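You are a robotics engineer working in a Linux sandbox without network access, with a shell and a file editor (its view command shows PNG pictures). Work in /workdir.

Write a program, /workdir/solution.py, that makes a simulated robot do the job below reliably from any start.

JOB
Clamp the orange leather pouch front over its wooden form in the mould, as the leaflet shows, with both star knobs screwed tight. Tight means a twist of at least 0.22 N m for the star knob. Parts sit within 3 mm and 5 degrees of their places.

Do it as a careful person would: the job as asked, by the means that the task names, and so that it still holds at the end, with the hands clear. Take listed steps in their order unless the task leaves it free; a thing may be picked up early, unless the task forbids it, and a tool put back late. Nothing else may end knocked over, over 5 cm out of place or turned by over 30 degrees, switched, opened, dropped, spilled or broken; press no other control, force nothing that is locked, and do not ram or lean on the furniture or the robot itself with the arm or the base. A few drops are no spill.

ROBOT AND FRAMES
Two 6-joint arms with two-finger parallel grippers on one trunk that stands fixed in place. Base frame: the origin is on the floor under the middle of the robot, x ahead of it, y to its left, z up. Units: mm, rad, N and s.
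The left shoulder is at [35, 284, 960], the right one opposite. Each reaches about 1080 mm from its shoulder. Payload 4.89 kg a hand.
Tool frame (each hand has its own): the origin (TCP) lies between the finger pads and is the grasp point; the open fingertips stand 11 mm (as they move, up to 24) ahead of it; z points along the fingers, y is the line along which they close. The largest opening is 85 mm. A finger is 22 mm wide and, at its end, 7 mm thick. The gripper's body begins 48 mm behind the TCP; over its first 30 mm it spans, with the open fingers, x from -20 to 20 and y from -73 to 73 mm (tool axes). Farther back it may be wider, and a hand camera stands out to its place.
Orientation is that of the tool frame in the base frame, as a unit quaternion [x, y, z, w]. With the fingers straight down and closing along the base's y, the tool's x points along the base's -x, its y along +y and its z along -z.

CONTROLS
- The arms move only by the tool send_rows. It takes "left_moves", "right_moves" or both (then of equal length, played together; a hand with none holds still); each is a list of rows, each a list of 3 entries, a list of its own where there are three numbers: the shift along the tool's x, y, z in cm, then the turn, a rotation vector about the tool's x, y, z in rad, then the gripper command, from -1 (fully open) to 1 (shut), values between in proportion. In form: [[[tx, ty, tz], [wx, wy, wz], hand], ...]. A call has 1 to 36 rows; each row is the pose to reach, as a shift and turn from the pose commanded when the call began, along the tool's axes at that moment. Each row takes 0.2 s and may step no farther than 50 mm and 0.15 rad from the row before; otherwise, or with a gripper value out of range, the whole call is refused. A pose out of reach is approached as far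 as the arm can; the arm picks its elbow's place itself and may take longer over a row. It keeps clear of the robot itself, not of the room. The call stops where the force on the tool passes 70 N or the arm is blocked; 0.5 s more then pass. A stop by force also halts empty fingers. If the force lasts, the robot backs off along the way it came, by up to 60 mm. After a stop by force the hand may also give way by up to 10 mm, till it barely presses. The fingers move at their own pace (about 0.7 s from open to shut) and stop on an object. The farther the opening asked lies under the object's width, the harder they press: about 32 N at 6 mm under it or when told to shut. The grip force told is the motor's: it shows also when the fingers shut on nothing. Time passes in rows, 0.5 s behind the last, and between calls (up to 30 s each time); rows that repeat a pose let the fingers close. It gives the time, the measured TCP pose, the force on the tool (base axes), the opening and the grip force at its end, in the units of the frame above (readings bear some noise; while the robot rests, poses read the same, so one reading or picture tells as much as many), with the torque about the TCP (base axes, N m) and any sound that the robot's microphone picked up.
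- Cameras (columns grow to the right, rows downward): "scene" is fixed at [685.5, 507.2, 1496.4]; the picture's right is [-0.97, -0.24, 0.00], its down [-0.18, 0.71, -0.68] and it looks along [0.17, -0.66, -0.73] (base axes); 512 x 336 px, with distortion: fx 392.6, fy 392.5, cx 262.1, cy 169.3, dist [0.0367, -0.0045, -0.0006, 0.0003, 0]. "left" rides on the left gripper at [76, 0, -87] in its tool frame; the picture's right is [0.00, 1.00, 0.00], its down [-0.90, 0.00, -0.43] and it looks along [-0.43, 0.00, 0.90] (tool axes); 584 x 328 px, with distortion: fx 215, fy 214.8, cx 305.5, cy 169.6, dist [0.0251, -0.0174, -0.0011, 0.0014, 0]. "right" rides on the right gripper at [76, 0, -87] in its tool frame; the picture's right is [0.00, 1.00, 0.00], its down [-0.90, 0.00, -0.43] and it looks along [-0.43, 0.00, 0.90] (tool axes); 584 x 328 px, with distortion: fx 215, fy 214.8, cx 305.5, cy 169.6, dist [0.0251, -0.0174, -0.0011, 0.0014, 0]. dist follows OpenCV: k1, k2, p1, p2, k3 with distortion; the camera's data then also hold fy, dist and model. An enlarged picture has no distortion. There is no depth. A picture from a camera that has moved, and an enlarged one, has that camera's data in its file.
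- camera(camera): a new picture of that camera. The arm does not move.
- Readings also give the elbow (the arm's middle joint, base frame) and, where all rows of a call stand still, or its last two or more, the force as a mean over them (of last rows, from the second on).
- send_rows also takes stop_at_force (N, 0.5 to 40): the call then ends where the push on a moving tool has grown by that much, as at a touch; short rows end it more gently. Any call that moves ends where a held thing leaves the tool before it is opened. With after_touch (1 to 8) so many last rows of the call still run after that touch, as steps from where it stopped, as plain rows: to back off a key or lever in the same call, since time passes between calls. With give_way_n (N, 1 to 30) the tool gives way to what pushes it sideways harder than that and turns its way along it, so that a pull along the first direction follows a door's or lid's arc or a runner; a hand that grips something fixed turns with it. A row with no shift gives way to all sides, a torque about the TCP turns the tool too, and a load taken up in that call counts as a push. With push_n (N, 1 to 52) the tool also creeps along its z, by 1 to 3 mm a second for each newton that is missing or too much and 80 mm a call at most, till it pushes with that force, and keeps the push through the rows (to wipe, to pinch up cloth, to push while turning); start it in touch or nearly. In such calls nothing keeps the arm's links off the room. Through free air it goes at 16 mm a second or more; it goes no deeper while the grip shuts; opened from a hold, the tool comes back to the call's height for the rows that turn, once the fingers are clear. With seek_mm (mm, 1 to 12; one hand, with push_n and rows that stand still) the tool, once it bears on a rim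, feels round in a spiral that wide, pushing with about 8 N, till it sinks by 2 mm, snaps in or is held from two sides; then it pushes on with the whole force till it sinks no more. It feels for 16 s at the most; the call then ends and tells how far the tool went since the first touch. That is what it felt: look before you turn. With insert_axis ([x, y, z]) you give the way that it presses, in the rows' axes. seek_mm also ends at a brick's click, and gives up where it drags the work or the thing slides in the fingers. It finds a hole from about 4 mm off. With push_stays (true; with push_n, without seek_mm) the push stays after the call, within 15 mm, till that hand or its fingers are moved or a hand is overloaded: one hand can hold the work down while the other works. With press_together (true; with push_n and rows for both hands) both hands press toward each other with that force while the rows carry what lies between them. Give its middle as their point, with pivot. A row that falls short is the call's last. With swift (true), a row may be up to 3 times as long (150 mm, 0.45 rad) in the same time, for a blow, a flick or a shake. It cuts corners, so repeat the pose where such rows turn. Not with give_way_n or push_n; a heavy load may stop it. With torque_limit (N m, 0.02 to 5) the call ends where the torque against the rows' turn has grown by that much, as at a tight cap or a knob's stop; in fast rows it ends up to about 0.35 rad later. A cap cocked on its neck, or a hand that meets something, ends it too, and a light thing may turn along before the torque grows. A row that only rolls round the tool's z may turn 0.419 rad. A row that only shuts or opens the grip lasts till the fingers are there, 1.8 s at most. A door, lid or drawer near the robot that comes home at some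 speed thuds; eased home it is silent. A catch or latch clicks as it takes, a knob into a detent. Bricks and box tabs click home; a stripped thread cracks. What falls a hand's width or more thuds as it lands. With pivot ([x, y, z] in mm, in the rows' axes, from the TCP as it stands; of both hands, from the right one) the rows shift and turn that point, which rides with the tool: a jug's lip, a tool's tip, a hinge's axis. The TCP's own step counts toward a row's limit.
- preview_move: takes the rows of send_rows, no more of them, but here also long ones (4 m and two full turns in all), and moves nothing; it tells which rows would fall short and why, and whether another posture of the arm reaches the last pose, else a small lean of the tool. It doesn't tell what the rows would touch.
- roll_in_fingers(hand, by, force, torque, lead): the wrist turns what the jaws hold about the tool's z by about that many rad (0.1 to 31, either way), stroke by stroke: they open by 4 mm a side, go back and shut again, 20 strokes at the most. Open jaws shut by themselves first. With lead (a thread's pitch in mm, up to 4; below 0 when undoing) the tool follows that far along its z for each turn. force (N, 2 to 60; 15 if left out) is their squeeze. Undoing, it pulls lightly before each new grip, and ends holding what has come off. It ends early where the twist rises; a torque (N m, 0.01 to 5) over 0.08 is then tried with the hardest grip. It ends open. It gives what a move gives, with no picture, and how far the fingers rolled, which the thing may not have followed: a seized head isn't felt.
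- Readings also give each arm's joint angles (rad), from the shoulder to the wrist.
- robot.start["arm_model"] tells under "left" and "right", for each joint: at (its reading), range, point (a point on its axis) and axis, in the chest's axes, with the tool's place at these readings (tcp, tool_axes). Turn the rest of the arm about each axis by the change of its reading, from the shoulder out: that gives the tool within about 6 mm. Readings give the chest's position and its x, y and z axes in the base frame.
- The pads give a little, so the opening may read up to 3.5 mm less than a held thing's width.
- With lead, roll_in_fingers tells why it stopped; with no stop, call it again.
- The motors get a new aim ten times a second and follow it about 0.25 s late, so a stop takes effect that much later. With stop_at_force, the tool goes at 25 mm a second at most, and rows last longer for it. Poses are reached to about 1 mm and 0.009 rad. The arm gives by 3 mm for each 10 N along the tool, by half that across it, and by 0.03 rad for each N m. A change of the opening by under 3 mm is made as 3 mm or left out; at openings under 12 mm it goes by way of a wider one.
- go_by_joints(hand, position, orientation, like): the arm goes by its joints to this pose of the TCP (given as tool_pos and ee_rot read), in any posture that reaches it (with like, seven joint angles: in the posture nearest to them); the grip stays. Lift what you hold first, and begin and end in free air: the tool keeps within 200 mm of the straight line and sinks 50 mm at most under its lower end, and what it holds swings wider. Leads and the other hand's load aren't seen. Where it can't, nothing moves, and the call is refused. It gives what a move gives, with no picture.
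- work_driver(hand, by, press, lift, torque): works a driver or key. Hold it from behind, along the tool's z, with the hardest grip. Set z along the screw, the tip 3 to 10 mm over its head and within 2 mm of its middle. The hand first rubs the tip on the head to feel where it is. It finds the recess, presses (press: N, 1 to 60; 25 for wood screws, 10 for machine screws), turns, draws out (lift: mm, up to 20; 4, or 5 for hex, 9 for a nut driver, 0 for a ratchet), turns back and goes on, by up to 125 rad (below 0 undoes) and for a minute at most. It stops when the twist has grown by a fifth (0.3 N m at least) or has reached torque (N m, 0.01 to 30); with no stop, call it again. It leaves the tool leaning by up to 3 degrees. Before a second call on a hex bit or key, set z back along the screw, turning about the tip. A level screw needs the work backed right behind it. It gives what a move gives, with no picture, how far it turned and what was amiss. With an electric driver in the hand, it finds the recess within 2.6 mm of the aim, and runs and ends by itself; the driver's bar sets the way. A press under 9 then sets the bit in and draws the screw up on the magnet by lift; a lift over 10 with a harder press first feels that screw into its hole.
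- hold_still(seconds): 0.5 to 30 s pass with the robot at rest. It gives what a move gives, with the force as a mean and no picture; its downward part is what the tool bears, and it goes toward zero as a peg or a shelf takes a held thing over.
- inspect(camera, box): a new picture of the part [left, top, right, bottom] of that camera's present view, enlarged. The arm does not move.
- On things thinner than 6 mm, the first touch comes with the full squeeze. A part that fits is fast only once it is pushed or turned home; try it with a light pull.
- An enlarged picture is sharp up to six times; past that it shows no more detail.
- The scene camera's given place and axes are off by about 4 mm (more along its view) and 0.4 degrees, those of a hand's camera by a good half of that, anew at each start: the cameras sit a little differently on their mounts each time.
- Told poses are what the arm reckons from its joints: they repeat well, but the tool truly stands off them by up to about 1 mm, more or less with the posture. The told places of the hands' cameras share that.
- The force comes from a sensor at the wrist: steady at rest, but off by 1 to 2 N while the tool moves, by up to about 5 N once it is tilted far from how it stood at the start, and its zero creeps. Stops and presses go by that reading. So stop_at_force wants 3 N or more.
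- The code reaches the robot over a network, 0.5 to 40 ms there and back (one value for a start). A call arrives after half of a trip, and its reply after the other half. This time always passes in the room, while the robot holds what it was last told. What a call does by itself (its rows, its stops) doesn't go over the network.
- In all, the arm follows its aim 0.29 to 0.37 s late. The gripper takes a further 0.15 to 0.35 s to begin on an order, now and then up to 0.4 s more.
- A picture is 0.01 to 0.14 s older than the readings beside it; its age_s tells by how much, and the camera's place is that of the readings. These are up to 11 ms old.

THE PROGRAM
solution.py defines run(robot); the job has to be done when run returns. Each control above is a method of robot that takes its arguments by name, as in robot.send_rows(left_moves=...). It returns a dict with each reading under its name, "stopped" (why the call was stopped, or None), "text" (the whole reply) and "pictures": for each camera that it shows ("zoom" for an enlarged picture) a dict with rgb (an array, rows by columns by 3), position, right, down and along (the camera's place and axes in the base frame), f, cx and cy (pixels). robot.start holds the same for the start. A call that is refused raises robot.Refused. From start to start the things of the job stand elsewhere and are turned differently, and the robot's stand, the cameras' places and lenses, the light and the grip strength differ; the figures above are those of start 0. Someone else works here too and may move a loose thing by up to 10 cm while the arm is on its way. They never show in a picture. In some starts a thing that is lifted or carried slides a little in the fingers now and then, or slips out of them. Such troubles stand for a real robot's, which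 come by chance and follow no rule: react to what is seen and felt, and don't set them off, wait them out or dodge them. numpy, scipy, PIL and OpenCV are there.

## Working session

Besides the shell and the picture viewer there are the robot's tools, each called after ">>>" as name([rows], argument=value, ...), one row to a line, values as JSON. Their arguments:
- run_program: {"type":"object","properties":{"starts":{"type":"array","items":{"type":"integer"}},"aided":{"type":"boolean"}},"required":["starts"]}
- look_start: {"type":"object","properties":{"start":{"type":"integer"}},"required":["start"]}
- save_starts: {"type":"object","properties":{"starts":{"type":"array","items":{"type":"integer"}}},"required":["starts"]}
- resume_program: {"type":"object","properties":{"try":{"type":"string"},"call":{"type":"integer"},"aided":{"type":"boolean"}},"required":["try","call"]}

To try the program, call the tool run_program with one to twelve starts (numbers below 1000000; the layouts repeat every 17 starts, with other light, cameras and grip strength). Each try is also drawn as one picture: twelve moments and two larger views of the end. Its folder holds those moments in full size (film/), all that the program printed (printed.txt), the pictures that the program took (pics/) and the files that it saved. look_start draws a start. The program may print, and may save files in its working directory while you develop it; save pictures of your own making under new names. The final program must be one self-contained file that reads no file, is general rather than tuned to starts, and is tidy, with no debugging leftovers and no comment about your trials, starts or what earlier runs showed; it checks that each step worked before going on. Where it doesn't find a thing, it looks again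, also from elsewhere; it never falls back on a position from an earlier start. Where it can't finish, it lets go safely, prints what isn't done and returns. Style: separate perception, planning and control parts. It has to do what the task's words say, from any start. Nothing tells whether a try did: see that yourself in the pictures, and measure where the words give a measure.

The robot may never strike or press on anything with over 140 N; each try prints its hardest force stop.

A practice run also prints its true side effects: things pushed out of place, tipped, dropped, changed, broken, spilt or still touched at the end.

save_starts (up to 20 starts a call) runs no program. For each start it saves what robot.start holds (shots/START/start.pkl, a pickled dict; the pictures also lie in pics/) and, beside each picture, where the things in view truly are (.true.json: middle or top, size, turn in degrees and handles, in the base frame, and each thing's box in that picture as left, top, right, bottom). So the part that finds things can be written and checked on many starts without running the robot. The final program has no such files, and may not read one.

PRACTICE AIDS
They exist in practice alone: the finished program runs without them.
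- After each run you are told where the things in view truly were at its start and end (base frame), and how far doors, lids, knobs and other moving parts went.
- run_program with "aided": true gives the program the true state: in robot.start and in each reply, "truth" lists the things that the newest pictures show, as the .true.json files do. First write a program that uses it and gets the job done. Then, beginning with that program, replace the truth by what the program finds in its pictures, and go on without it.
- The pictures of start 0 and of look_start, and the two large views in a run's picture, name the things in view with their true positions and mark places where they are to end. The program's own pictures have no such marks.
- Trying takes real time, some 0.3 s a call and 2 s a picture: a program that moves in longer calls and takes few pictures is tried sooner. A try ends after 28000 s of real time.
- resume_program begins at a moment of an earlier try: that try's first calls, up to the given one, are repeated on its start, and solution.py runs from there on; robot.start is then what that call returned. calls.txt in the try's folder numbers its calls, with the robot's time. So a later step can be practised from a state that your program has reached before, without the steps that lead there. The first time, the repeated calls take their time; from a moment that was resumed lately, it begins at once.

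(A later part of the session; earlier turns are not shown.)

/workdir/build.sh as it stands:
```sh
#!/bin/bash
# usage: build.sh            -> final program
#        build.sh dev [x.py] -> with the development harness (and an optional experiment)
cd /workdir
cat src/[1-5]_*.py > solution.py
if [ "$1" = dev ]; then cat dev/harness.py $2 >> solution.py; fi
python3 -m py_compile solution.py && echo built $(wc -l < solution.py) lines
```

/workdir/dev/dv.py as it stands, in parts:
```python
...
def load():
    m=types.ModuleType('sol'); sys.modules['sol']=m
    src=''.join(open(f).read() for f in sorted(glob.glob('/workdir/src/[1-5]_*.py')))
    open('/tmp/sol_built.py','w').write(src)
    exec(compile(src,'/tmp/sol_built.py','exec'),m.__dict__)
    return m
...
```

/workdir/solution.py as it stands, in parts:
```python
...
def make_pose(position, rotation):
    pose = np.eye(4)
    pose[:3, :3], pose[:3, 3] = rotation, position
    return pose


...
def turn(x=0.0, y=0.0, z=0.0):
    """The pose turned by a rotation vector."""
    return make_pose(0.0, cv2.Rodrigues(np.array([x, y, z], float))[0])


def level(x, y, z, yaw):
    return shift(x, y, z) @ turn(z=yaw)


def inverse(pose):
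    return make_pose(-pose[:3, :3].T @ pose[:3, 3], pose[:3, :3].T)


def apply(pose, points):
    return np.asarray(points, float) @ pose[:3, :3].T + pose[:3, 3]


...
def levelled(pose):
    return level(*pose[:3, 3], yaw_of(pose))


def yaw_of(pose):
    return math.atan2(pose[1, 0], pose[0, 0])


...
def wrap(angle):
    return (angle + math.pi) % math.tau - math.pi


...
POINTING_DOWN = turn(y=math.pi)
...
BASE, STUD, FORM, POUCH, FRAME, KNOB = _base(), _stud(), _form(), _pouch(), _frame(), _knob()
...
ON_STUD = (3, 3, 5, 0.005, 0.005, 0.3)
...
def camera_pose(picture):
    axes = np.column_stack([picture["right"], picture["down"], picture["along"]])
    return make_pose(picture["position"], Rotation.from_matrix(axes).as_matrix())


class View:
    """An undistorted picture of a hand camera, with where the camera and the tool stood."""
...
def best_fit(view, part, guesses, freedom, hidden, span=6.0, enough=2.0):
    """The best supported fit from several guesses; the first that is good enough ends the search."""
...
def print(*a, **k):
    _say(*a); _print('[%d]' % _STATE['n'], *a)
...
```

>>> run_program(starts=[75,76,78,81,82,107,36,53,77,80])

```text
start 75: the program ran to its end; ended at 690 s after 294 calls; force stops 0; side effects: none; picture: runs/026_start75/film.png
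truly, at the start (base frame, mm): mould base middle [859.0, -158.0, 775.0], turned -91.0 degrees; pouch form middle [801.0, 63.0, 764.0], turned -91.0 degrees; moulded pouch front middle [906.0, 62.0, 766.0], turned -91.0 degrees; clamp frame middle [801.0, -407.0, 768.0], turned -91.0 degrees; star knob middle [903.0, -378.0, 764.0], turned 59.0 degrees; star knob middle [908.0, -467.0, 764.0], turned 38.0 degrees
truly, at the end (base frame, mm): mould base middle [858.0, -158.0, 775.0], turned -91.0 degrees; pouch form middle [859.0, -158.0, 782.0], turned -91.0 degrees; moulded pouch front middle [859.0, -157.0, 784.0], turned -91.0 degrees; clamp frame middle [859.0, -157.0, 779.0], turned -91.0 degrees; star knob middle [859.0, -70.0, 797.0], turned 46.0 degrees; star knob middle [857.0, -246.0, 797.0], turned 59.0 degrees
[186] TWIST stud 0 gap 36.8 grip 33.5 on closing: 0.1 deg, 0.07 N m
[230] TWIST   N m/deg: 0.11/0.1 0.04/0.3 0.31/0.4 0.19/0.5 0.21/0.4 0.36/0.4 0.11/0.5 0.27/0.5 0.10/0.5 0.21/0.5 0.25/0.6 0.29/0.6 0.25/0.6 0.05/0.6 0.26/0.7 0.19/0.7 0.17/0.7 0.10/0.8 0.08/0.8 0.00/0.6 -0.02/0.7 0.09/0.6 tool 12.4
[246] TWIST stud 1 gap 36.8 grip 33.9 on closing: 0.0 deg, 0.09 N m
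[290] TWIST   N m/deg: 0.28/0.1 0.23/0.1 0.21/0.2 0.21/0.2 0.29/0.1 0.31/0.2 0.32/0.2 0.20/0.3 0.15/0.3 0.09/0.3 0.04/0.3 0.14/0.3 0.17/0.3 0.07/0.3 0.01/0.3 0.17/0.3 0.23/0.4 -0.07/0.3 -0.11/0.3 -0.07/0.4 -0.15/0.3 0.11/0.3 tool 12.9
[294] Done: the pouch front is clamped over its form and both star knobs are tight.

start 76: the program ran to its end; ended at 725 s after 287 calls; force stops 0; side effects: none; picture: runs/026_start76/film.png
truly, at the start (base frame, mm): mould base middle [744.0, -57.0, 775.0], turned 87.0 degrees; pouch form middle [769.0, 176.0, 764.0], turned 76.0 degrees; moulded pouch front middle [854.0, 168.0, 766.0], turned -91.0 degrees; clamp frame middle [746.0, -301.0, 768.0], turned -91.0 degrees; star knob middle [866.0, -273.0, 764.0], turned -101.0 degrees; star knob middle [850.0, -342.0, 764.0], turned -91.0 degrees; pouch mould board middle [785.0, -51.0, 751.0], turned -91.0 degrees
truly, at the end (base frame, mm): mould base middle [744.0, -57.0, 775.0], turned 87.0 degrees; pouch form middle [744.0, -57.0, 782.0], turned 88.0 degrees; moulded pouch front middle [744.0, -57.0, 784.0], turned 88.0 degrees; clamp frame middle [744.0, -57.0, 779.0], turned 87.0 degrees; star knob middle [740.0, -145.0, 797.0], turned -179.0 degrees; star knob middle [748.0, 31.0, 797.0], turned -46.0 degrees
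[178] TWIST stud 0 gap 36.8 grip 27.9 on closing: -0.1 deg, 0.04 N m
[222] TWIST   N m/deg: 0.02/0.1 0.13/0.2 0.08/0.3 0.12/0.4 0.24/0.6 0.12/0.6 0.06/0.8 0.11/0.8 -0.02/0.9 0.25/1.0 0.11/1.1 0.16/1.1 0.04/1.2 0.15/1.2 0.03/1.1 0.01/1.3 0.10/1.3 -0.01/1.3 -0.02/1.2 -0.09/1.3 -0.11/1.3 -0.16/1.2 tool 12.3
[239] TWIST stud 1 gap 36.8 grip 27.9 on closing: -0.1 deg, -0.10 N m
[283] TWIST   N m/deg: 0.08/0.0 0.36/0.0 0.31/0.0 0.19/0.0 0.33/0.1 0.16/0.0 0.25/0.0 0.14/0.1 0.24/0.1 0.11/0.1 0.19/0.1 0.24/0.1 0.17/0.0 0.11/0.1 0.09/0.1 0.06/0.1 -0.05/0.1 0.17/0.1 0.08/0.2 0.09/0.2 -0.09/0.2 0.01/0.2 tool 12.5
[287] Done: the pouch front is clamped over its form and both star knobs are tight.

start 78: the program ran to its end; ended at 678 s after 278 calls; force stops 0; side effects: none; picture: runs/026_start78/film.png
truly, at the start (base frame, mm): mould base middle [641.0, -74.0, 775.0], turned -63.0 degrees; pouch form middle [647.0, 134.0, 764.0], turned -89.0 degrees; moulded pouch front middle [752.0, 135.0, 766.0], turned -89.0 degrees; clamp frame middle [657.0, -336.0, 768.0], turned -89.0 degrees; star knob middle [761.0, -295.0, 764.0], turned -89.0 degrees; star knob middle [772.0, -352.0, 764.0], turned -13.0 degrees; pouch mould board middle [689.0, -85.0, 751.0], turned -89.0 degrees
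truly, at the end (base frame, mm): mould base middle [641.0, -73.0, 775.0], turned -64.0 degrees; pouch form middle [641.0, -73.0, 782.0], turned -64.0 degrees; moulded pouch front middle [642.0, -73.0, 784.0], turned -64.0 degrees; clamp frame middle [641.0, -73.0, 779.0], turned -64.0 degrees; star knob middle [602.0, 6.0, 797.0], turned -126.0 degrees; star knob middle [679.0, -153.0, 797.0], turned -5.0 degrees
[169] TWIST stud 0 gap 36.8 grip 41.3 on closing: 0.1 deg, 0.13 N m
[213] TWIST   N m/deg: 0.01/0.1 0.15/0.3 0.24/0.7 0.20/0.9 -0.01/1.2 0.16/1.3 0.22/1.7 -0.05/2.0 0.24/2.1 0.22/2.6 0.09/2.8 0.23/3.1 0.11/3.2 -0.01/3.3 0.33/3.6 0.19/3.7 0.23/3.7 0.32/3.7 0.28/3.7 0.14/3.7 0.14/3.8 0.11/3.8 tool 12.2
[230] TWIST stud 1 gap 36.8 grip 41.2 on closing: -0.1 deg, -0.07 N m
[274] TWIST   N m/deg: 0.09/0.0 0.25/0.0 0.19/0.1 0.19/0.1 0.22/0.1 0.24/0.1 0.08/0.2 0.09/0.2 0.18/0.3 0.14/0.3 0.27/0.3 0.13/0.3 0.00/0.3 0.04/0.3 0.12/0.3 0.26/0.3 0.16/0.2 0.11/0.3 0.01/0.3 0.07/0.2 0.18/0.2 0.19/0.2 tool 12.4
[278] Done: the pouch front is clamped over its form and both star knobs are tight.

start 81: the program ran to its end; ended at 711 s after 288 calls; force stops 0; side effects: none; picture: runs/026_start81/film.png
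truly, at the start (base frame, mm): mould base middle [767.0, -47.0, 775.0], turned 89.0 degrees; pouch form middle [791.0, 142.0, 764.0], turned -90.0 degrees; moulded pouch front middle [896.0, 142.0, 766.0], turned -90.0 degrees; clamp frame middle [796.0, -328.0, 768.0], turned -90.0 degrees; star knob middle [901.0, -288.0, 764.0], turned -90.0 degrees; star knob middle [901.0, -368.0, 764.0], turned -90.0 degrees; pouch mould board middle [831.0, -78.0, 751.0], turned -90.0 degrees
truly, at the end (base frame, mm): mould base middle [767.0, -47.0, 775.0], turned 89.0 degrees; pouch form middle [767.0, -47.0, 782.0], turned 89.0 degrees; moulded pouch front middle [768.0, -47.0, 784.0], turned 89.0 degrees; clamp frame middle [767.0, -48.0, 779.0], turned 89.0 degrees; star knob middle [764.0, -135.0, 797.0], turned -157.0 degrees; star knob middle [769.0, 41.0, 797.0], turned -52.0 degrees
[179] TWIST stud 0 gap 36.8 grip 28.0 on closing: 0.1 deg, 0.04 N m
[223] TWIST   N m/deg: 0.07/0.0 0.13/0.3 0.18/0.3 0.10/0.5 0.19/0.6 0.16/0.8 0.16/0.8 0.22/1.0 0.06/1.1 0.12/1.2 0.19/1.3 0.10/1.3 0.14/1.4 0.13/1.6 0.15/1.7 0.18/1.6 0.14/1.7 0.08/1.7 0.14/1.8 0.11/1.8 0.11/1.8 0.01/1.7 tool 12.4
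[240] TWIST stud 1 gap 36.8 grip 27.6 on closing: -0.1 deg, 0.07 N m
[284] TWIST   N m/deg: 0.11/0.0 0.21/0.1 0.28/0.1 0.18/0.1 0.20/0.1 0.12/0.1 0.19/0.1 0.14/0.1 0.13/0.1 0.16/0.1 0.15/0.1 0.05/0.1 0.06/0.1 0.13/0.2 0.09/0.2 0.12/0.0 0.04/0.1 -0.06/0.1 -0.06/0.1 -0.09/0.1 -0.12/0.1 -0.03/0.0 tool 12.7
[288] Done: the pouch front is clamped over its form and both star knobs are tight.

start 82: the program ran to its end; ended at 678 s after 280 calls; force stops 0; side effects: none; picture: runs/026_start82/film.png
truly, at the start (base frame, mm): mould base middle [777.0, -117.0, 775.0], turned -128.0 degrees; pouch form middle [674.0, 80.0, 764.0], turned -88.0 degrees; moulded pouch front middle [802.0, 88.0, 766.0], turned 85.0 degrees; clamp frame middle [694.0, -389.0, 768.0], turned -88.0 degrees; star knob middle [798.0, -346.0, 764.0], turned -88.0 degrees; star knob middle [800.0, -426.0, 764.0], turned -88.0 degrees; pouch mould board middle [721.0, -138.0, 751.0], turned -88.0 degrees
truly, at the end (base frame, mm): mould base middle [777.0, -117.0, 775.0], turned -128.0 degrees; pouch form middle [776.0, -117.0, 782.0], turned -128.0 degrees; moulded pouch front middle [776.0, -116.0, 784.0], turned -128.0 degrees; clamp frame middle [777.0, -117.0, 779.0], turned -128.0 degrees; star knob middle [831.0, -48.0, 797.0], turned -117.0 degrees; star knob middle [722.0, -187.0, 797.0], turned -69.0 degrees
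[172] TWIST stud 0 gap 36.8 grip 37.0 on closing: -0.1 deg, 0.06 N m
[216] TWIST   N m/deg: -0.05/0.2 0.25/0.3 0.17/0.9 0.25/1.0 0.16/1.3 0.02/1.6 0.00/1.8 0.10/2.1 -0.02/2.3 0.23/2.4 0.13/2.3 0.33/2.4 0.17/2.4 0.22/2.4 -0.03/2.5 0.16/2.4 0.20/2.5 0.18/2.5 0.07/2.4 0.02/2.4 0.02/2.5 -0.10/2.5 tool 12.3
[232] TWIST stud 1 gap 36.8 grip 36.9 on closing: 0.0 deg, 0.08 N m
[276] TWIST   N m/deg: 0.10/0.0 0.12/0.0 0.23/0.1 0.20/0.0 0.12/0.1 0.12/0.1 0.08/0.1 0.16/0.1 0.32/0.2 0.02/0.2 0.17/0.1 0.17/0.2 0.16/0.2 -0.02/0.1 0.24/0.2 0.15/0.2 -0.07/0.2 -0.03/0.1 0.01/0.1 0.05/0.1 -0.15/0.1 0.15/0.0 tool 12.5
[280] Done: the pouch front is clamped over its form and both star knobs are tight.

start 107: the program ran to its end; ended at 699 s after 280 calls; force stops 0; side effects: none; picture: runs/026_start107/film.png
truly, at the start (base frame, mm): mould base middle [768.0, 4.0, 775.0], turned 162.0 degrees; pouch form middle [795.0, 225.0, 764.0], turned -91.0 degrees; moulded pouch front middle [929.0, 224.0, 766.0], turned -105.0 degrees; clamp frame middle [793.0, -245.0, 768.0], turned -91.0 degrees; star knob middle [899.0, -206.0, 764.0], turned -91.0 degrees; star knob middle [914.0, -274.0, 764.0], turned 36.0 degrees; pouch mould board middle [831.0, 5.0, 751.0], turned -91.0 degrees
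truly, at the end (base frame, mm): mould base middle [768.0, 4.0, 775.0], turned 162.0 degrees; pouch form middle [769.0, 3.0, 782.0], turned 162.0 degrees; moulded pouch front middle [769.0, 4.0, 784.0], turned 162.0 degrees; clamp frame middle [769.0, 3.0, 779.0], turned 162.0 degrees; star knob middle [684.0, 31.0, 797.0], turned -78.0 degrees; star knob middle [852.0, -23.0, 797.0], turned -8.0 degrees
[171] TWIST stud 0 gap 36.7 grip 38.5 on closing: -0.0 deg, 0.02 N m
[215] TWIST   N m/deg: 0.21/0.1 0.21/0.3 0.22/1.0 0.19/1.5 0.23/2.0 0.23/2.3 0.21/2.8 0.29/3.4 0.29/3.9 0.26/4.5 0.52/4.6 0.49/4.6 0.48/4.6 0.47/4.6 0.47/4.6 0.48/4.6 0.45/4.6 0.44/4.6 0.39/4.6 0.39/4.7 0.38/4.7 0.31/4.7 tool 12.0
[232] TWIST stud 1 gap 36.7 grip 38.8 on closing: 0.1 deg, 0.09 N m
[276] TWIST   N m/deg: 0.09/0.0 0.50/0.1 0.45/0.2 0.35/0.2 0.40/0.4 0.38/0.5 0.34/0.5 0.32/0.6 0.26/0.7 0.31/0.8 0.21/0.8 0.23/0.8 0.22/0.8 0.18/0.9 0.23/0.9 0.22/0.9 0.22/0.9 0.22/1.0 0.09/0.9 0.11/1.0 0.02/0.9 0.03/1.0 tool 11.9
[280] Done: the pouch front is clamped over its form and both star knobs are tight.

start 36: the program ran to its end; ended at 730 s after 304 calls; force stops 0; side effects: none; picture: runs/026_start36/film.png
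truly, at the start (base frame, mm): mould base middle [766.0, -134.0, 775.0], turned -104.0 degrees; pouch form middle [791.0, 92.0, 764.0], turned -90.0 degrees; moulded pouch front middle [896.0, 92.0, 766.0], turned -90.0 degrees; clamp frame middle [796.0, -378.0, 768.0], turned -90.0 degrees; star knob middle [901.0, -338.0, 764.0], turned -90.0 degrees; star knob middle [901.0, -418.0, 764.0], turned -90.0 degrees
truly, at the end (base frame, mm): mould base middle [766.0, -134.0, 775.0], turned -104.0 degrees; pouch form middle [765.0, -135.0, 782.0], turned -104.0 degrees; moulded pouch front middle [765.0, -135.0, 784.0], turned -104.0 degrees; clamp frame middle [766.0, -134.0, 779.0], turned -104.0 degrees; star knob middle [787.0, -49.0, 797.0], turned -162.0 degrees; star knob middle [744.0, -220.0, 797.0], turned -66.0 degrees
[47] Setback: the part slipped out of the fingers.
[196] TWIST stud 0 gap 36.7 grip 22.7 on closing: 0.1 deg, -0.04 N m
[240] TWIST   N m/deg: 0.15/-0.0 0.19/0.0 0.20/0.0 0.18/0.1 0.08/0.1 0.12/0.2 0.16/0.2 0.09/0.3 0.07/0.3 0.17/0.3 0.09/0.3 0.12/0.3 0.14/0.2 0.16/0.3 0.04/0.3 0.08/0.2 0.11/0.3 -0.02/0.3 0.08/0.3 -0.04/0.3 -0.03/0.3 -0.11/0.3 tool 12.5
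[256] TWIST stud 1 gap 36.7 grip 23.1 on closing: 0.0 deg, -0.06 N m
[300] TWIST   N m/deg: 0.09/-0.0 0.22/-0.0 0.10/0.0 0.15/0.1 0.23/0.0 0.18/0.0 0.11/0.0 0.18/0.1 0.12/0.0 0.15/0.1 0.01/0.1 0.13/0.0 0.11/0.1 0.10/0.0 0.09/0.1 0.04/0.1 0.08/0.0 0.04/0.0 -0.06/0.1 0.03/0.0 0.01/0.0 -0.04/0.0 tool 12.7
[304] Done: the pouch front is clamped over its form and both star knobs are tight.

start 53: the program ran to its end; ended at 766 s after 301 calls; force stops 0; side effects: none; picture: runs/026_start53/film.png
truly, at the start (base frame, mm): mould base middle [766.0, -134.0, 775.0], turned -104.0 degrees; pouch form middle [791.0, 92.0, 764.0], turned -90.0 degrees; moulded pouch front middle [896.0, 92.0, 766.0], turned -90.0 degrees; clamp frame middle [796.0, -378.0, 768.0], turned -90.0 degrees; star knob middle [901.0, -338.0, 764.0], turned -90.0 degrees; star knob middle [901.0, -418.0, 764.0], turned -90.0 degrees; pouch mould board middle [831.0, -128.0, 751.0], turned -90.0 degrees
truly, at the end (base frame, mm): mould base middle [766.0, -134.0, 775.0], turned -104.0 degrees; pouch form middle [766.0, -134.0, 782.0], turned -104.0 degrees; moulded pouch front middle [765.0, -133.0, 784.0], turned -104.0 degrees; clamp frame middle [766.0, -134.0, 779.0], turned -104.0 degrees; star knob middle [787.0, -49.0, 797.0], turned -129.0 degrees; star knob middle [744.0, -219.0, 797.0], turned -72.0 degrees
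[22] Setback: the form is not to be seen in the fingers.
[31] Setback: the form is no longer where it was.
[193] TWIST stud 0 gap 36.7 grip 21.8 on closing: -0.0 deg, -0.01 N m
[237] TWIST   N m/deg: 0.11/0.0 0.13/0.1 0.13/0.3 0.13/0.4 0.18/0.4 0.06/0.5 0.06/0.6 0.14/0.7 0.10/0.7 0.09/0.7 0.10/0.9 0.05/0.9 0.04/0.9 0.12/0.9 0.07/1.1 0.05/1.0 0.12/1.1 0.05/1.2 0.11/1.1 0.04/1.1 -0.06/1.1 0.04/1.1 tool 12.5
[253] TWIST stud 1 gap 36.7 grip 21.9 on closing: -0.0 deg, 0.05 N m
[297] TWIST   N m/deg: 0.23/0.0 0.09/0.1 0.17/0.1 0.13/0.0 0.19/0.1 0.07/0.0 0.13/0.1 0.00/0.1 0.09/0.1 0.14/0.2 0.11/0.1 0.08/0.1 0.11/0.2 0.05/0.0 0.10/0.1 0.08/0.1 0.02/0.1 0.01/0.1 -0.04/0.1 0.03/0.1 -0.02/0.1 -0.13/0.1 tool 12.4
[301] Done: the pouch front is clamped over its form and both star knobs are tight.

start 77: the program ran to its end; ended at 651 s after 281 calls; force stops 0; side effects: none; picture: runs/026_start77/film.png
truly, at the start (base frame, mm): mould base middle [744.0, -130.0, 775.0], turned -109.0 degrees; pouch form middle [641.0, 92.0, 764.0], turned -90.0 degrees; moulded pouch front middle [746.0, 92.0, 766.0], turned -90.0 degrees; clamp frame middle [646.0, -378.0, 768.0], turned -90.0 degrees; star knob middle [751.0, -338.0, 764.0], turned -90.0 degrees; star knob middle [745.0, -411.0, 764.0], turned -166.0 degrees; pouch mould board middle [681.0, -128.0, 751.0], turned -90.0 degrees
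truly, at the end (base frame, mm): mould base middle [744.0, -130.0, 775.0], turned -110.0 degrees; pouch form middle [743.0, -130.0, 782.0], turned -110.0 degrees; moulded pouch front middle [742.0, -130.0, 784.0], turned -110.0 degrees; clamp frame middle [743.0, -130.0, 779.0], turned -110.0 degrees; star knob middle [714.0, -213.0, 797.0], turned -79.0 degrees; star knob middle [773.0, -47.0, 797.0], turned 164.0 degrees
[173] TWIST stud 0 gap 36.7 grip 29.2 on closing: -0.1 deg, -0.08 N m
[217] TWIST   N m/deg: 0.20/0.1 0.15/0.2 0.23/0.2 0.24/0.2 0.14/0.2 0.10/0.1 0.27/0.2 0.16/0.2 0.20/0.2 0.09/0.2 0.08/0.2 0.22/0.2 0.06/0.1 0.18/0.2 0.09/0.2 0.01/0.2 0.09/0.2 0.08/0.2 -0.03/0.2 -0.12/0.2 0.03/0.2 -0.06/0.2 tool 12.5
[233] TWIST stud 1 gap 36.7 grip 28.7 on closing: 0.1 deg, 0.13 N m
[277] TWIST   N m/deg: 0.05/-0.1 0.29/-0.0 0.21/-0.0 0.23/-0.1 0.18/-0.0 0.20/0.0 0.24/0.0 0.20/-0.1 0.19/0.0 0.11/-0.0 0.12/0.0 0.10/0.0 0.12/0.1 0.17/0.1 0.10/0.1 0.16/0.1 0.18/0.1 0.12/0.1 0.02/0.1 -0.06/0.1 -0.09/0.1 -0.15/0.1 tool 12.4
[281] Done: the pouch front is clamped over its form and both star knobs are tight.

start 80: the program ran to its end; ended at 825 s after 331 calls; force stops 0; side effects: none; picture: runs/026_start80/film.png
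truly, at the start (base frame, mm): mould base middle [839.0, 54.0, 775.0], turned 93.0 degrees; pouch form middle [691.0, 292.0, 764.0], turned -90.0 degrees; moulded pouch front middle [807.0, 285.0, 766.0], turned -77.0 degrees; clamp frame middle [696.0, -178.0, 768.0], turned -90.0 degrees; star knob middle [801.0, -138.0, 764.0], turned -90.0 degrees; star knob middle [816.0, -235.0, 764.0], turned 155.0 degrees; pouch mould board middle [731.0, 72.0, 751.0], turned -90.0 degrees
truly, at the end (base frame, mm): mould base middle [838.0, 53.0, 775.0], turned 92.0 degrees; pouch form middle [838.0, 53.0, 782.0], turned 92.0 degrees; moulded pouch front middle [839.0, 53.0, 784.0], turned 91.0 degrees; clamp frame middle [838.0, 54.0, 779.0], turned 92.0 degrees; star knob middle [835.0, 141.0, 797.0], turned -58.0 degrees; star knob middle [841.0, -34.0, 797.0], turned 62.0 degrees
[71] Setback: the part slipped out of the fingers.
[222] TWIST stud 0 gap 36.8 grip 40.5 on closing: -0.1 deg, 0.01 N m
[266] TWIST   N m/deg: 0.19/0.4 0.16/1.1 0.24/1.4 0.08/2.2 0.21/2.4 0.18/2.9 0.43/2.9 0.48/2.9 0.49/2.9 0.49/2.9 0.45/2.9 0.44/3.0 0.44/2.9 0.42/3.0 0.41/3.0 0.39/3.0 0.37/2.9 0.33/2.9 0.35/2.9 0.22/3.0 0.31/3.0 0.29/2.9 tool 12.1
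[283] TWIST stud 1 gap 36.8 grip 39.7 on closing: 0.0 deg, -0.01 N m
[327] TWIST   N m/deg: 0.30/0.1 0.20/0.2 0.33/0.4 0.15/0.6 0.18/0.8 0.29/0.9 0.18/0.9 0.31/1.1 0.33/1.2 0.34/1.4 0.20/1.5 0.19/1.6 0.23/1.7 0.31/1.8 0.12/1.8 0.27/2.0 0.13/2.0 0.06/2.1 -0.01/2.1 0.05/2.3 0.09/2.2 -0.09/2.2 tool 12.5
[331] Done: the pouch front is clamped over its form and both star knobs are tight.
```

```bash
cd /workdir; sed -n 135,176p runs/026_start107/calls.txt | cut -c1-200; grep -n "roll\|knob (" runs/026_start107/log.txt | cut -c1-330; cat dev/exp_recheck.py
```

```text
135 515.3 s send_rows
136 515.3 s inspect
137 515.4 s inspect
138 516.9 s send_rows
139 518.6 s send_rows
140 521.5 s send_rows
141 521.5 s inspect
142 551.9 s roll_in_fingers
143 551.9 s inspect
144 553.7 s send_rows
145 555.4 s send_rows
146 558.9 s send_rows
147 562.9 s send_rows
148 562.9 s inspect
149 563.0 s inspect
150 564.9 s send_rows
151 566.8 s send_rows
152 569.7 s send_rows
153 569.7 s inspect
154 583.6 s roll_in_fingers
155 583.6 s inspect
156 585.4 s send_rows
157 587.0 s send_rows
158 591.1 s send_rows
159 594.6 s send_rows
160 594.7 s inspect
161 594.7 s inspect
162 596.5 s send_rows
163 598.4 s send_rows
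164 601.3 s send_rows
165 603.4 s send_rows
166 603.4 s inspect
167 603.4 s inspect
168 605.0 s hold_still
169 605.0 s inspect
170 606.5 s send_rows
171 606.5 s inspect
172 607.9 s send_rows
173 607.9 s inspect
174 609.2 s send_rows
175 609.2 s inspect
176 610.6 s send_rows
47:[ 97  148.9]   knob (684.0 30.7 793.7 yaw 42.3 tilt 0.0) in tool [ 0.9 -0.  36.2]
48:[ 98  219.1]    ~ roll_in_fingers right [683.9, 30.7, 825.9] F [-0.5, 0.3, 0.0] T [-0.03, -0.07, 0.02] gap 54.7 ['fingers rolled: 18.675', 'strokes: 7']
49:[ 99  219.1]   knob (683.9 30.2 790.2 yaw 52.4 tilt 0.1) in tool [ 0.5 -0.2 36.1]
50:[100  288.6]    ~ roll_in_fingers right [683.9, 30.4, 821.8] F [-0.1, 0.1, 0.2] T [0.01, -0.01, 0.0] gap 54.7 ['fingers rolled: 14.8', 'strokes: 6']
51:[101  288.6]   knob (683.9 30.3 787.2 yaw 44.6 tilt 0.0) in tool [ 0.8  0.2 35.1]
61:[123  319.4]   knob (851.9 -22.8 793.3 yaw -17.8 tilt 0.1) in tool [ 0.3  0.3 36.8]
62:[124  379.9]    ~ roll_in_fingers right [852.1, -22.1, 829.6] F [-0.6, 0.2, -0.1] T [-0.02, -0.09, 0.01] gap 54.7 ['fingers rolled: 14.661', 'strokes: 6']
63:[125  379.9]   knob (851.6 -22.7 791.0 yaw -18.5 tilt 0.1) in tool [ 0.  -0.6 39.2]
64:[127  449.1]    ~ roll_in_fingers right [852.6, -21.9, 824.6] F [0.0, -0.1, -0.3] T [0.01, 0.0, 0.02] gap 54.7 ['fingers rolled: 15.533', 'strokes: 6']
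65:[128  449.1]   knob (851.6 -22.5 788.2 yaw -7.9 tilt 0.2) in tool [-0.4  0.1 37. ]
66:[129  502.8]    ~ roll_in_fingers right [851.7, -22.5, 824.6] F [0.5, -0.1, 0.3] T [0.01, 0.06, 0.02] gap 54.7 ['fingers rolled: 8.133', 'strokes: 5', 'stopped: the twist at the wrist rose to the torque asked for']
67:[130  502.8]   knob (852.1 -22.6 785.8 yaw -7.8 tilt 0.1) in tool [-0.4 -0.3 39.1]
70:[141  521.5]   knob (683.9 30.4 786.4 yaw 44.8 tilt 0.1) in tool [-0.6  0.1 35.7]
71:[142  551.9]    ~ roll_in_fingers left [684.0, 30.4, 821.3] F [0.0, 0.1, 0.9] T [-0.04, 0.02, -0.03] gap 53.5 ['fingers rolled: 4.206', 'strokes: 4', 'stopped: the twist at the wrist rose to the torque asked for']
72:[143  551.9]   knob (683.9 30.7 785.5 yaw 47.2 tilt 0.0) in tool [-0.1 -0.  35.7]
75:[153  569.7]   knob (852.0 -22.6 786.0 yaw 52.7 tilt 0.1) in tool [-0.2 -0.6 36.2]
76:[154  583.6]    ~ roll_in_fingers right [851.7, -22.3, 822.1] F [-0.4, 0.3, 0.3] T [-0.05, -0.07, 0.03] gap 54.7 ['fingers rolled: 0.0', 'strokes: 2', 'stopped: the twist at the wrist rose to the torque asked for']
77:[155  583.6]   knob (852.0 -22.6 786.0 yaw 52.8 tilt 0.1) in tool [-0.2 -0.1 36.5]
80:[166  603.4]   knob (683.8 30.3 785.5 yaw 47.1 tilt 0.0) in tool [ 0.   0.1 36.5]
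81:[167  603.4]   knob (683.8 30.3 785.5 yaw 47.1 tilt 0.0) in tool [ 0.   0.1 36.5]
86:[227  657.5]   knob (851.7 -22.5 785.9 yaw 52.6 tilt 0.1) in tool [ 0.3  0.3 36.1]
87:[228  657.5]   knob (851.7 -22.6 785.9 yaw 52.6 tilt 0.1) in tool [ 0.3  0.3 36.1]

_carry = Job.carry_out
def _recheck(self):
    _carry(self)
    print('RECHECKS')
    stud = 1
    arm = self.go_to_knob(stud)
    for k in range(8):
        knob = self.scene.base @ self.scene.knobs[stud]
        want = yaw_of(knob) + math.radians(7.5 * k)
        have = yaw_of(arm.aim @ inverse(POINTING_DOWN))
        d = (want - have + math.pi / 6) % (math.pi / 3) - math.pi / 6
        arm.move(arm.aim @ turn(z=-d))
        h = self.centre_on_knob(arm, stud)
        tight = arm.screw(2 * THREAD_PITCH, FIRM_SQUEEZE, TIGHTENING_TORQUE)
        h = self.centre_on_knob(arm, stud)
        _say('RECHECK', k, 'tight', tight, 'h %.1f' % h, 'knob', _ps(self.scene.base @ self.scene.knobs[stud]))
Job.carry_out = _recheck
```

```bash
cd /workdir; python3 - <<'EOF'
import pickle
L=pickle.load(open('runs/026_start107/rec.pkl','rb'))['log']
for i in (141,142,154,165,168,170,172):
    n,kw,r=L[i]; print(i,n,{k:(v if k!='left_moves' and k!='right_moves' else v[-1]) for k,v in kw.items()})
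print(L[142][2]['text'])
EOF
cat > dev/exp_curve.py <<'EOF'

def run(robot):
    side = SIDE
    def send(rot, jaws, n=3, dz=0.0):
        return robot.send_rows(**{side + '_moves': [[[0, 0, dz / 10], [0, 0, rot], jaws]] * n})
    def tool(r):
        return make_pose(r[side + '_tool_pos'], Rotation.from_quat(r[side + '_ee_rot']).as_matrix())
    r = send(0, -0.3)
    state = {'knob': None}
    def yaw(r):
        t = tool(r)
        shot = robot.inspect(camera=side, box=[255, 130, 360, 235])['pictures']['zoom']
        v = View(shot, camera_pose(shot), t, r[side + '_finger_gap'])
        if state['knob'] is None:
            g = [level(*apply(t, (x, y, 36.3)), 0) @ turn(z=k * math.pi / 18) for k in range(6) for x in (0, 2.5, -2.5) for y in (0, 2.5, -2.5)]
            f = best_fit(v, KNOB, g, ON_STUD, v.gripper, span=4)
        else:
            f = best_fit(v, KNOB, [state['knob'] @ turn(z=a) for a in (0, 0.1, -0.1)], ON_STUD, v.gripper, span=4)
        state['knob'] = levelled(f.pose)
        return np.degrees(yaw_of(f.pose)), f.support
    y0, s = yaw(r); print('yaw', y0, s)
    h = yaw_of(tool(r) @ inverse(POINTING_DOWN))
    d = (math.radians(y0) + math.pi / 12 - h + math.pi / 12) % (math.pi / 6) - math.pi / 12
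    send(-d / 2, -0.3); r = send(-d / 2, -0.3)
    zero = r[side + '_wrist_torque'][2]
    r = send(0, 1); print('gap', r[side + '_finger_gap'], r[side + '_wrist_torque'][2] - zero)
    h0 = yaw_of(tool(r) @ inverse(POINTING_DOWN))
    def step(a):
        r = send(a, 1, dz=a / math.tau * 1.25)
        y, s = yaw(r)
        t = r[side + '_wrist_torque'][2] - zero
        print('tool %6.1f knob %6.1f (%.2f) torque %5.2f Fz %5.1f gap %.1f' % (np.degrees(wrap(h0 - yaw_of(tool(r) @ inverse(POINTING_DOWN)))), (y0 - y + 180) % 360 - 180, s, t, r[side + '_ft_force'][2], r[side + '_finger_gap']))
        return t
    for a in [-0.005] * 8 + [-0.02] * 6 + [-0.1] * 10:
        step(a)
    print('forward')
    for a in [0.1] * 8 + [0.03] * 12 + [0.01] * 25:
        if abs(step(a)) > 0.8: break
    send(0, -0.3)
EOF
cat src/[1-5]_*.py > solution.py; echo "SIDE='left'" >> solution.py; cat dev/exp_curve.py >> solution.py; python3 -m py_compile solution.py; python3 - <<'EOF'
import pickle
L=pickle.load(open('/workdir/runs/026_start107/rec.pkl','rb'))['log']
print(L[167][1], L[171][1])
EOF
```

```text
141 inspect {'camera': 'left', 'box': [237, 148, 364, 270]}
142 roll_in_fingers {'hand': 'left', 'by': 12.566370614359172, 'force': 40.0, 'torque': 0.35, 'lead': 1.25}
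154 roll_in_fingers {'hand': 'right', 'by': 12.566370614359172, 'force': 40.0, 'torque': 0.35, 'lead': 1.25}
165 send_rows {'left_moves': [[0.0, 0.0, 0.0], [-3.1208949685054286e-21, 6.912346077690228e-21, -0.29745001697883444], -0.19999999999999996]}
168 hold_still {'seconds': 1}
170 send_rows {'left_moves': [[0.0, 0.0, 0.0], [0.0, 0.0, 0.0], 1.0]}
172 send_rows {'left_moves': [[0.0, 0.0, 0.0], [1.3561272566273185e-22, -2.1259238770011163e-22, 0.009999999999999992], 1.0]}
clock: 551.9
left_tool_pos: [684.0, 30.4, 821.3]
left_ee_rot: [0.076, 0.997, 0.001, 0.001]
left_ft_force: [0.0, 0.1, 0.9]
left_mean force: [0.25, 0.08, 0.66]
left_wrist_torque: [-0.04, 0.02, -0.03]
left_finger_gap: 53.5
left_grasp_force: 0.0
left_joint angles: [0.375, 0.752, 0.0, 1.377, 2.131, 1.573, 0.223]
left_elbow: [327.1, 307.1, 1270.9]
right_tool_pos: [468.8, -428.7, 1019.6]
right_ee_rot: [0.004, 1.0, 0.001, 0.001]
right_ft_force: [-0.1, -0.3, 0.2]
right_mean force: [-0.13, -0.38, 0.06]
right_wrist_torque: [0.05, -0.03, 0.01]
right_finger_gap: 84.7
right_grasp_force: 0.0
right_joint angles: [-0.356, -0.211, 0.0, 2.077, 1.866, 1.569, -0.349]
right_elbow: [-20.8, -382.0, 1375.9]
chest position: [-0.2, 0.1, 960.0]
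chest axes: [[1.0, 0.0, 0.0], [0.0, 1.0, 0.0], [0.0, 0.0, 1.0]]
fingers rolled: 4.206
strokes: 4
stopped: the twist at the wrist rose to the torque asked for
{'camera': 'left', 'box': [237, 147, 364, 268]} {'camera': 'left', 'box': [237, 147, 364, 268]}
```

```bash
cd /workdir; sed -i 's/box=\[255, 130, 360, 235\]/box=[237, 147, 364, 268]/' dev/exp_curve.py; cat src/[1-5]_*.py > solution.py; echo "SIDE='left'" >> solution.py; cat dev/exp_curve.py >> solution.py; python3 -m py_compile solution.py && echo ok
```

```text
ok
```

>>> resume_program(try="026_start107", call=168)

```text
start 107: the program ran to its end; ended at 694 s after 124 calls; force stops 0; side effects: none; picture: runs/027_start107/film.png
truly, at the start (base frame, mm): mould base middle [768.0, 4.0, 775.0], turned 162.0 degrees; pouch form middle [795.0, 225.0, 764.0], turned -91.0 degrees; moulded pouch front middle [929.0, 224.0, 766.0], turned -105.0 degrees; clamp frame middle [793.0, -245.0, 768.0], turned -91.0 degrees; star knob middle [899.0, -206.0, 764.0], turned -91.0 degrees; star knob middle [914.0, -274.0, 764.0], turned 36.0 degrees; pouch mould board middle [831.0, 5.0, 751.0], turned -91.0 degrees
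truly, at the end (base frame, mm): mould base middle [768.0, 4.0, 775.0], turned 162.0 degrees; pouch form middle [769.0, 3.0, 782.0], turned 162.0 degrees; moulded pouch front middle [768.0, 4.0, 784.0], turned 162.0 degrees; clamp frame middle [769.0, 3.0, 779.0], turned 162.0 degrees; star knob middle [684.0, 30.0, 797.0], turned -77.0 degrees; star knob middle [852.0, -23.0, 797.0], turned -7.0 degrees; pouch mould board middle [831.0, 5.0, 751.0], turned -91.0 degrees
.5 gap 35.5
tool  -43.2 knob  -42.8 (0.97) torque -0.03 Fz   0.4 gap 35.5
tool  -49.1 knob  -48.5 (0.97) torque -0.05 Fz   1.2 gap 35.5
tool  -54.6 knob  -54.1 (0.98) torque -0.08 Fz   0.8 gap 35.5
tool  -60.4 knob  -59.9 (0.97) torque -0.09 Fz   0.8 gap 35.5
tool  -66.2 knob  -65.7 (0.97) torque -0.08 Fz   0.6 gap 35.5
forward
tool  -60.9 knob  -60.3 (0.97) torque  0.12 Fz   0.8 gap 35.5
tool  -55.1 knob  -54.6 (0.97) torque  0.11 Fz   0.4 gap 35.5
tool  -49.4 knob  -48.9 (0.97) torque  0.11 Fz   0.7 gap 35.5
tool  -43.6 knob  -43.1 (0.97) torque  0.13 Fz   1.1 gap 35.5
tool  -37.7 knob  -37.3 (0.97) torque  0.04 Fz   0.6 gap 35.5
tool  -32.1 knob  -31.7 (0.97) torque  0.07 Fz   1.0 gap 35.5
tool  -26.6 knob  -26.1 (0.97) torque  0.14 Fz   0.7 gap 35.5
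tool  -21.0 knob  -20.6 (0.98) torque  0.23 Fz   0.7 gap 35.5
tool  -19.2 knob  -18.8 (0.97) torque  0.17 Fz   0.6 gap 35.5
tool  -17.4 knob  -17.0 (0.98) torque  0.15 Fz   0.7 gap 35.5
tool  -15.5 knob  -15.3 (0.98) torque  0.16 Fz   1.1 gap 35.5
tool  -13.8 knob  -13.6 (0.98) torque  0.22 Fz   2.7 gap 35.5
tool  -12.3 knob  -12.1 (0.98) torque  0.20 Fz   1.6 gap 35.5
tool  -10.5 knob  -10.4 (0.98) torque  0.19 Fz   2.2 gap 35.5
tool   -8.7 knob   -8.7 (0.97) torque  0.16 Fz   0.7 gap 35.5
tool   -7.0 knob   -7.0 (0.97) torque  0.20 Fz   1.3 gap 35.5
tool   -5.3 knob   -5.3 (0.97) torque  0.23 Fz   2.1 gap 35.5
tool   -3.6 knob   -3.7 (0.98) torque  0.18 Fz   0.8 gap 35.5
tool   -2.0 knob   -2.1 (0.97) torque  0.20 Fz   1.7 gap 35.5
tool   -0.2 knob   -0.4 (0.97) torque  0.18 Fz   0.1 gap 35.5
tool    0.5 knob    0.1 (0.95) torque  0.25 Fz   0.7 gap 35.5
tool    0.8 knob    0.4 (0.98) torque  0.24 Fz   0.5 gap 35.5
tool    1.4 knob    0.9 (0.98) torque  0.24 Fz   0.6 gap 35.5
tool    2.1 knob    1.6 (0.97) torque  0.18 Fz   0.6 gap 35.5
tool    2.7 knob    2.2 (0.95) torque  0.26 Fz   0.5 gap 35.5
tool    3.0 knob    2.5 (0.97) torque  0.19 Fz   0.3 gap 35.5
tool    3.7 knob    3.0 (0.98) torque  0.26 Fz   2.1 gap 35.5
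tool    4.2 knob    3.5 (0.98) torque  0.23 Fz   0.7 gap 35.5
tool    4.8 knob    4.2 (0.97) torque  0.26 Fz   0.5 gap 35.5
tool    5.3 knob    4.5 (0.98) torque  0.42 Fz   2.3 gap 35.5
tool    5.4 knob    4.5 (0.98) torque  0.52 Fz   0.7 gap 35.5
tool    5.8 knob    4.7 (0.95) torque  0.65 Fz   0.7 gap 36.0
tool    6.1 knob    4.6 (0.98) torque  0.69 Fz   0.7 gap 36.0
tool    6.8 knob    4.6 (0.95) torque  0.76 Fz   0.6 gap 36.0
tool    7.3 knob    4.7 (0.95) torque  0.85 Fz   0.9 gap 36.0
```

```bash
cd /workdir; head -24 runs/027_start107/printed.txt; ./build.sh; grep -h "roll_in" runs/026_start*/log.txt | sed 's/.*\(left\|right\) \[.*gap/\1 gap/' | grep stopped | cut -c1-80 | head -40
```

```text
yaw -12.954102152096933 1.0
gap 35.5 0.0
tool    0.0 knob   -0.1 (0.97) torque -0.02 Fz   1.4 gap 35.5
tool   -0.2 knob   -0.3 (0.97) torque -0.17 Fz   1.9 gap 35.5
tool   -0.3 knob   -0.4 (0.98) torque -0.12 Fz   1.2 gap 35.5
tool   -0.7 knob   -0.6 (0.97) torque -0.12 Fz   2.2 gap 35.5
tool   -1.0 knob   -1.0 (0.98) torque -0.14 Fz   1.0 gap 35.5
tool   -1.3 knob   -1.2 (0.98) torque -0.10 Fz   1.0 gap 35.5
tool   -1.6 knob   -1.4 (0.97) torque -0.14 Fz   2.7 gap 35.5
tool   -1.8 knob   -1.6 (0.97) torque -0.18 Fz   0.6 gap 35.5
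tool   -3.1 knob   -2.8 (0.98) torque -0.08 Fz   1.8 gap 35.5
tool   -4.1 knob   -3.9 (0.98) torque -0.23 Fz   0.9 gap 35.5
tool   -5.4 knob   -5.1 (0.98) torque -0.19 Fz   0.8 gap 35.5
tool   -6.5 knob   -6.1 (0.98) torque -0.18 Fz   2.9 gap 35.5
tool   -7.6 knob   -7.2 (0.97) torque -0.09 Fz   2.4 gap 35.5
tool   -9.0 knob   -8.6 (0.98) torque -0.22 Fz   1.0 gap 35.5
tool  -14.5 knob  -14.2 (0.98) torque -0.11 Fz   0.4 gap 35.5
tool  -20.1 knob  -19.7 (0.98) torque -0.09 Fz   2.3 gap 35.5
tool  -25.7 knob  -25.4 (0.97) torque -0.14 Fz   1.3 gap 35.5
tool  -32.0 knob  -31.6 (0.97) torque -0.02 Fz   1.4 gap 35.5
tool  -37.6 knob  -37.2 (0.97) torque -0.03 Fz   1.5 gap 35.5
tool  -43.2 knob  -42.8 (0.97) torque -0.03 Fz   0.4 gap 35.5
tool  -49.1 knob  -48.5 (0.97) torque -0.05 Fz   1.2 gap 35.5
tool  -54.6 knob  -54.1 (0.98) torque -0.08 Fz   0.8 gap 35.5
built 1757 lines
right gap 54.7 ['fingers rolled: 8.133', 'strokes: 5', 'stopped: the twist at th
left gap 53.5 ['fingers rolled: 4.206', 'strokes: 4', 'stopped: the twist at the
right gap 54.7 ['fingers rolled: 0.0', 'strokes: 2', 'stopped: the twist at the 
right gap 54.4 ['fingers rolled: 9.547', 'strokes: 5', 'stopped: the twist at th
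right gap 54.4 ['fingers rolled: 8.395', 'strokes: 6', 'stopped: the twist at th
right gap 54.4 ['fingers rolled: 0.122', 'strokes: 2', 'stopped: the twist at th
right gap 54.4 ['fingers rolled: 5.358', 'strokes: 4', 'stopped: the twist at th
right gap 55.3 ['fingers rolled: 4.171', 'strokes: 4', 'stopped: the twist at th
right gap 54.1 ['fingers rolled: 0.0', 'strokes: 2', 'stopped: the twist at the 
right gap 54.8 ['fingers rolled: 6.213', 'strokes: 5', 'stopped: the twist at th
right gap 54.8 ['fingers rolled: 3.351', 'strokes: 4', 'stopped: the twist at th
right gap 54.8 ['fingers rolled: 0.0', 'strokes: 2', 'stopped: the twist at the 
right gap 55.2 ['fingers rolled: 8.988', 'strokes: 5', 'stopped: the twist at th
left gap 55.2 ['fingers rolled: 8.395', 'strokes: 5', 'stopped: the twist at the
right gap 55.2 ['fingers rolled: 0.122', 'strokes: 2', 'stopped: the twist at th
right gap 55.1 ['fingers rolled: 4.869', 'strokes: 4', 'stopped: the twist at th
right gap 55.1 ['fingers rolled: 4.154', 'strokes: 4', 'stopped: the twist at th
right gap 54.4 ['fingers rolled: 0.0', 'strokes: 2', 'stopped: the twist at the 
right gap 54.7 ['fingers rolled: 5.184', 'strokes: 4', 'stopped: the twist at th
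right gap 54.7 ['fingers rolled: 3.421', 'strokes: 4', 'stopped: the twist at th
left gap 54.7 ['fingers rolled: 0.0', 'strokes: 2', 'stopped: the twist at the w
right gap 54.8 ['fingers rolled: 7.016', 'strokes: 5', 'stopped: the twist at th
left gap 53.5 ['fingers rolled: 3.229', 'strokes: 4', 'stopped: the twist at the
right gap 54.8 ['fingers rolled: 0.087', 'strokes: 2', 'stopped: the twist at th
right gap 55.2 ['fingers rolled: 6.353', 'strokes: 5', 'stopped: the twist at th
left gap 54.7 ['fingers rolled: 4.852', 'strokes: 4', 'stopped: the twist at the
right gap 55.2 ['fingers rolled: 0.349', 'strokes: 2', 'stopped: the twist at th
right gap 54.8 ['fingers rolled: 4.835', 'strokes: 4', 'stopped: the twist at th
right gap 54.8 ['fingers rolled: 3.875', 'strokes: 4', 'stopped: the twist at th
right gap 54.0 ['fingers rolled: 0.0', 'strokes: 2', 'stopped: the twist at the 
```

```bash
cd /workdir; cat > dev/exp_nip.py <<'EOF'

def run(robot):
    side = min(('left', 'right'), key=lambda s: robot.start[s + '_finger_gap'])
    def rows(rots, jaws, **kw):
        return robot.send_rows(**{side + '_moves': [[[0, 0, 0], [0, 0, a], jaws] for a in rots]}, **kw)
    def tool(r):
        return make_pose(r[side + '_tool_pos'], Rotation.from_quat(r[side + '_ee_rot']).as_matrix())
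    r = rows([0, 0], -0.3)
    state = {'knob': None}
    def yaw(r):
        t = tool(r)
        shot = robot.inspect(camera=side, box=[232, 142, 369, 273])['pictures']['zoom']
        v = View(shot, camera_pose(shot), t, r[side + '_finger_gap'])
        if state['knob'] is None:
            g = [level(*apply(t, (x, y, 36.3)), 0) @ turn(z=k * math.pi / 18) for k in range(6) for x in (0, 2.5, -2.5) for y in (0, 2.5, -2.5)]
            f = best_fit(v, KNOB, g, ON_STUD, v.gripper, span=4)
        else:
            f = best_fit(v, KNOB, [state['knob'] @ turn(z=a) for a in (0, 0.1, -0.1)], ON_STUD, v.gripper, span=4)
        state['knob'] = levelled(f.pose)
        return np.degrees(yaw_of(f.pose)), f.support
    y0, s = yaw(r)
    h0 = yaw_of(tool(r) @ inverse(POINTING_DOWN))
    zero = r[side + '_wrist_torque'][2]
    def show(r):
        y, s = yaw(r)
        t = r[side + '_wrist_torque'][2] - zero
        print('t %.1f tool %6.1f knob %6.1f (%.2f) torque %5.2f Fz %5.1f gap %.1f grip %.0f %s' % (r['clock'], np.degrees(wrap(h0 - yaw_of(tool(r) @ inverse(POINTING_DOWN)))), (y0 - y + 180) % 360 - 180, s, t, r[side + '_ft_force'][2], r[side + '_finger_gap'], r[side + '_grasp_force'], r['stopped']))
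        return t
    t = show(rows([0, 0], 1))
    for k in range(7):
        t = show(rows([0.008 * (k + 1) for k in range(30)], 1, torque_limit=max(0.38 - t, 0.05)))
        if t > 0.33:
            break
    show(robot.hold_still(seconds=1)); show(robot.hold_still(seconds=2))
    show(rows([0, 0], -0.3))
EOF
cat src/[1-5]_*.py dev/exp_nip.py > solution.py; python3 -m py_compile solution.py && echo ok; for s in 53 36 80 76 78; do grep hold_still runs/026_start$s/calls.txt | tr '\n' ' '; echo $s; done
```

```text
ok
190 676.0 s hold_still 250 725.4 s hold_still 53
193 638.7 s hold_still 253 690.1 s hold_still 36
219 726.0 s hold_still 280 782.1 s hold_still 80
175 624.7 s hold_still 236 684.4 s hold_still 76
166 580.1 s hold_still 227 635.4 s hold_still 78
```

>>> resume_program(try="026_start107", call=168)

```text
start 107: the program ran to its end; ended at 629 s after 24 calls; force stops 0; side effects: none; picture: runs/028_start107/film.png
truly, at the start (base frame, mm): mould base middle [768.0, 4.0, 775.0], turned 162.0 degrees; pouch form middle [795.0, 225.0, 764.0], turned -91.0 degrees; moulded pouch front middle [929.0, 224.0, 766.0], turned -105.0 degrees; clamp frame middle [793.0, -245.0, 768.0], turned -91.0 degrees; star knob middle [899.0, -206.0, 764.0], turned -91.0 degrees; star knob middle [914.0, -274.0, 764.0], turned 36.0 degrees; pouch mould board middle [831.0, 5.0, 751.0], turned -91.0 degrees
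truly, at the end (base frame, mm): mould base middle [768.0, 4.0, 775.0], turned 162.0 degrees; moulded pouch front middle [768.0, 4.0, 784.0], turned 162.0 degrees; clamp frame middle [769.0, 3.0, 779.0], turned 162.0 degrees; star knob middle [684.0, 30.0, 797.0], turned -77.0 degrees; star knob middle [852.0, -23.0, 797.0], turned -7.0 degrees; pouch mould board middle [831.0, 5.0, 751.0], turned -91.0 degrees
t 609.2 tool    0.0 knob   -0.0 (0.91) torque  0.02 Fz   1.4 gap 36.7 grip 39 None
t 613.1 tool    3.5 knob    3.1 (0.91) torque -0.16 Fz   2.3 gap 36.7 grip 38 stopped in row 11 (left hand): the torque grew by the amount asked; the commanded pose is now the measured one
t 616.1 tool    5.2 knob    4.5 (0.91) torque  0.02 Fz   0.9 gap 36.7 grip 39 stopped in row 8 (left hand): the torque grew by the amount asked; the commanded pose is now the measured one
t 617.5 tool    5.3 knob    4.5 (0.91) torque  0.02 Fz   0.9 gap 36.7 grip 38 stopped in row 5 (left hand): the torque grew by the amount asked; the commanded pose is now the measured one
t 618.8 tool    5.5 knob    4.5 (0.91) torque -0.05 Fz   1.0 gap 36.7 grip 38 stopped in row 4 (left hand): the torque grew by the amount asked; the commanded pose is now the measured one
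t 620.2 tool    5.8 knob    4.4 (0.91) torque -0.06 Fz   0.4 gap 36.7 grip 39 stopped in row 4 (left hand): the torque grew by the amount asked; the commanded pose is now the measured one
t 621.7 tool    5.8 knob    4.4 (0.93) torque  0.05 Fz   1.5 gap 36.7 grip 38 stopped in row 4 (left hand): the torque grew by the amount asked; the commanded pose is now the measured one
t 623.0 tool    6.1 knob    4.4 (0.91) torque -0.08 Fz   0.3 gap 36.7 grip 38 stopped in row 4 (left hand): the torque grew by the amount asked; the commanded pose is now the measured one
t 624.5 tool    6.0 knob    4.4 (0.90) torque -0.08 Fz   0.8 gap 36.7 grip 38 None
t 627.1 tool    6.0 knob    4.3 (0.91) torque -0.06 Fz   0.6 gap 36.7 grip 39 None
t 628.7 tool    6.0 knob    4.4 (1.00) torque  0.00 Fz   0.7 gap 55.7 grip 0 None
```

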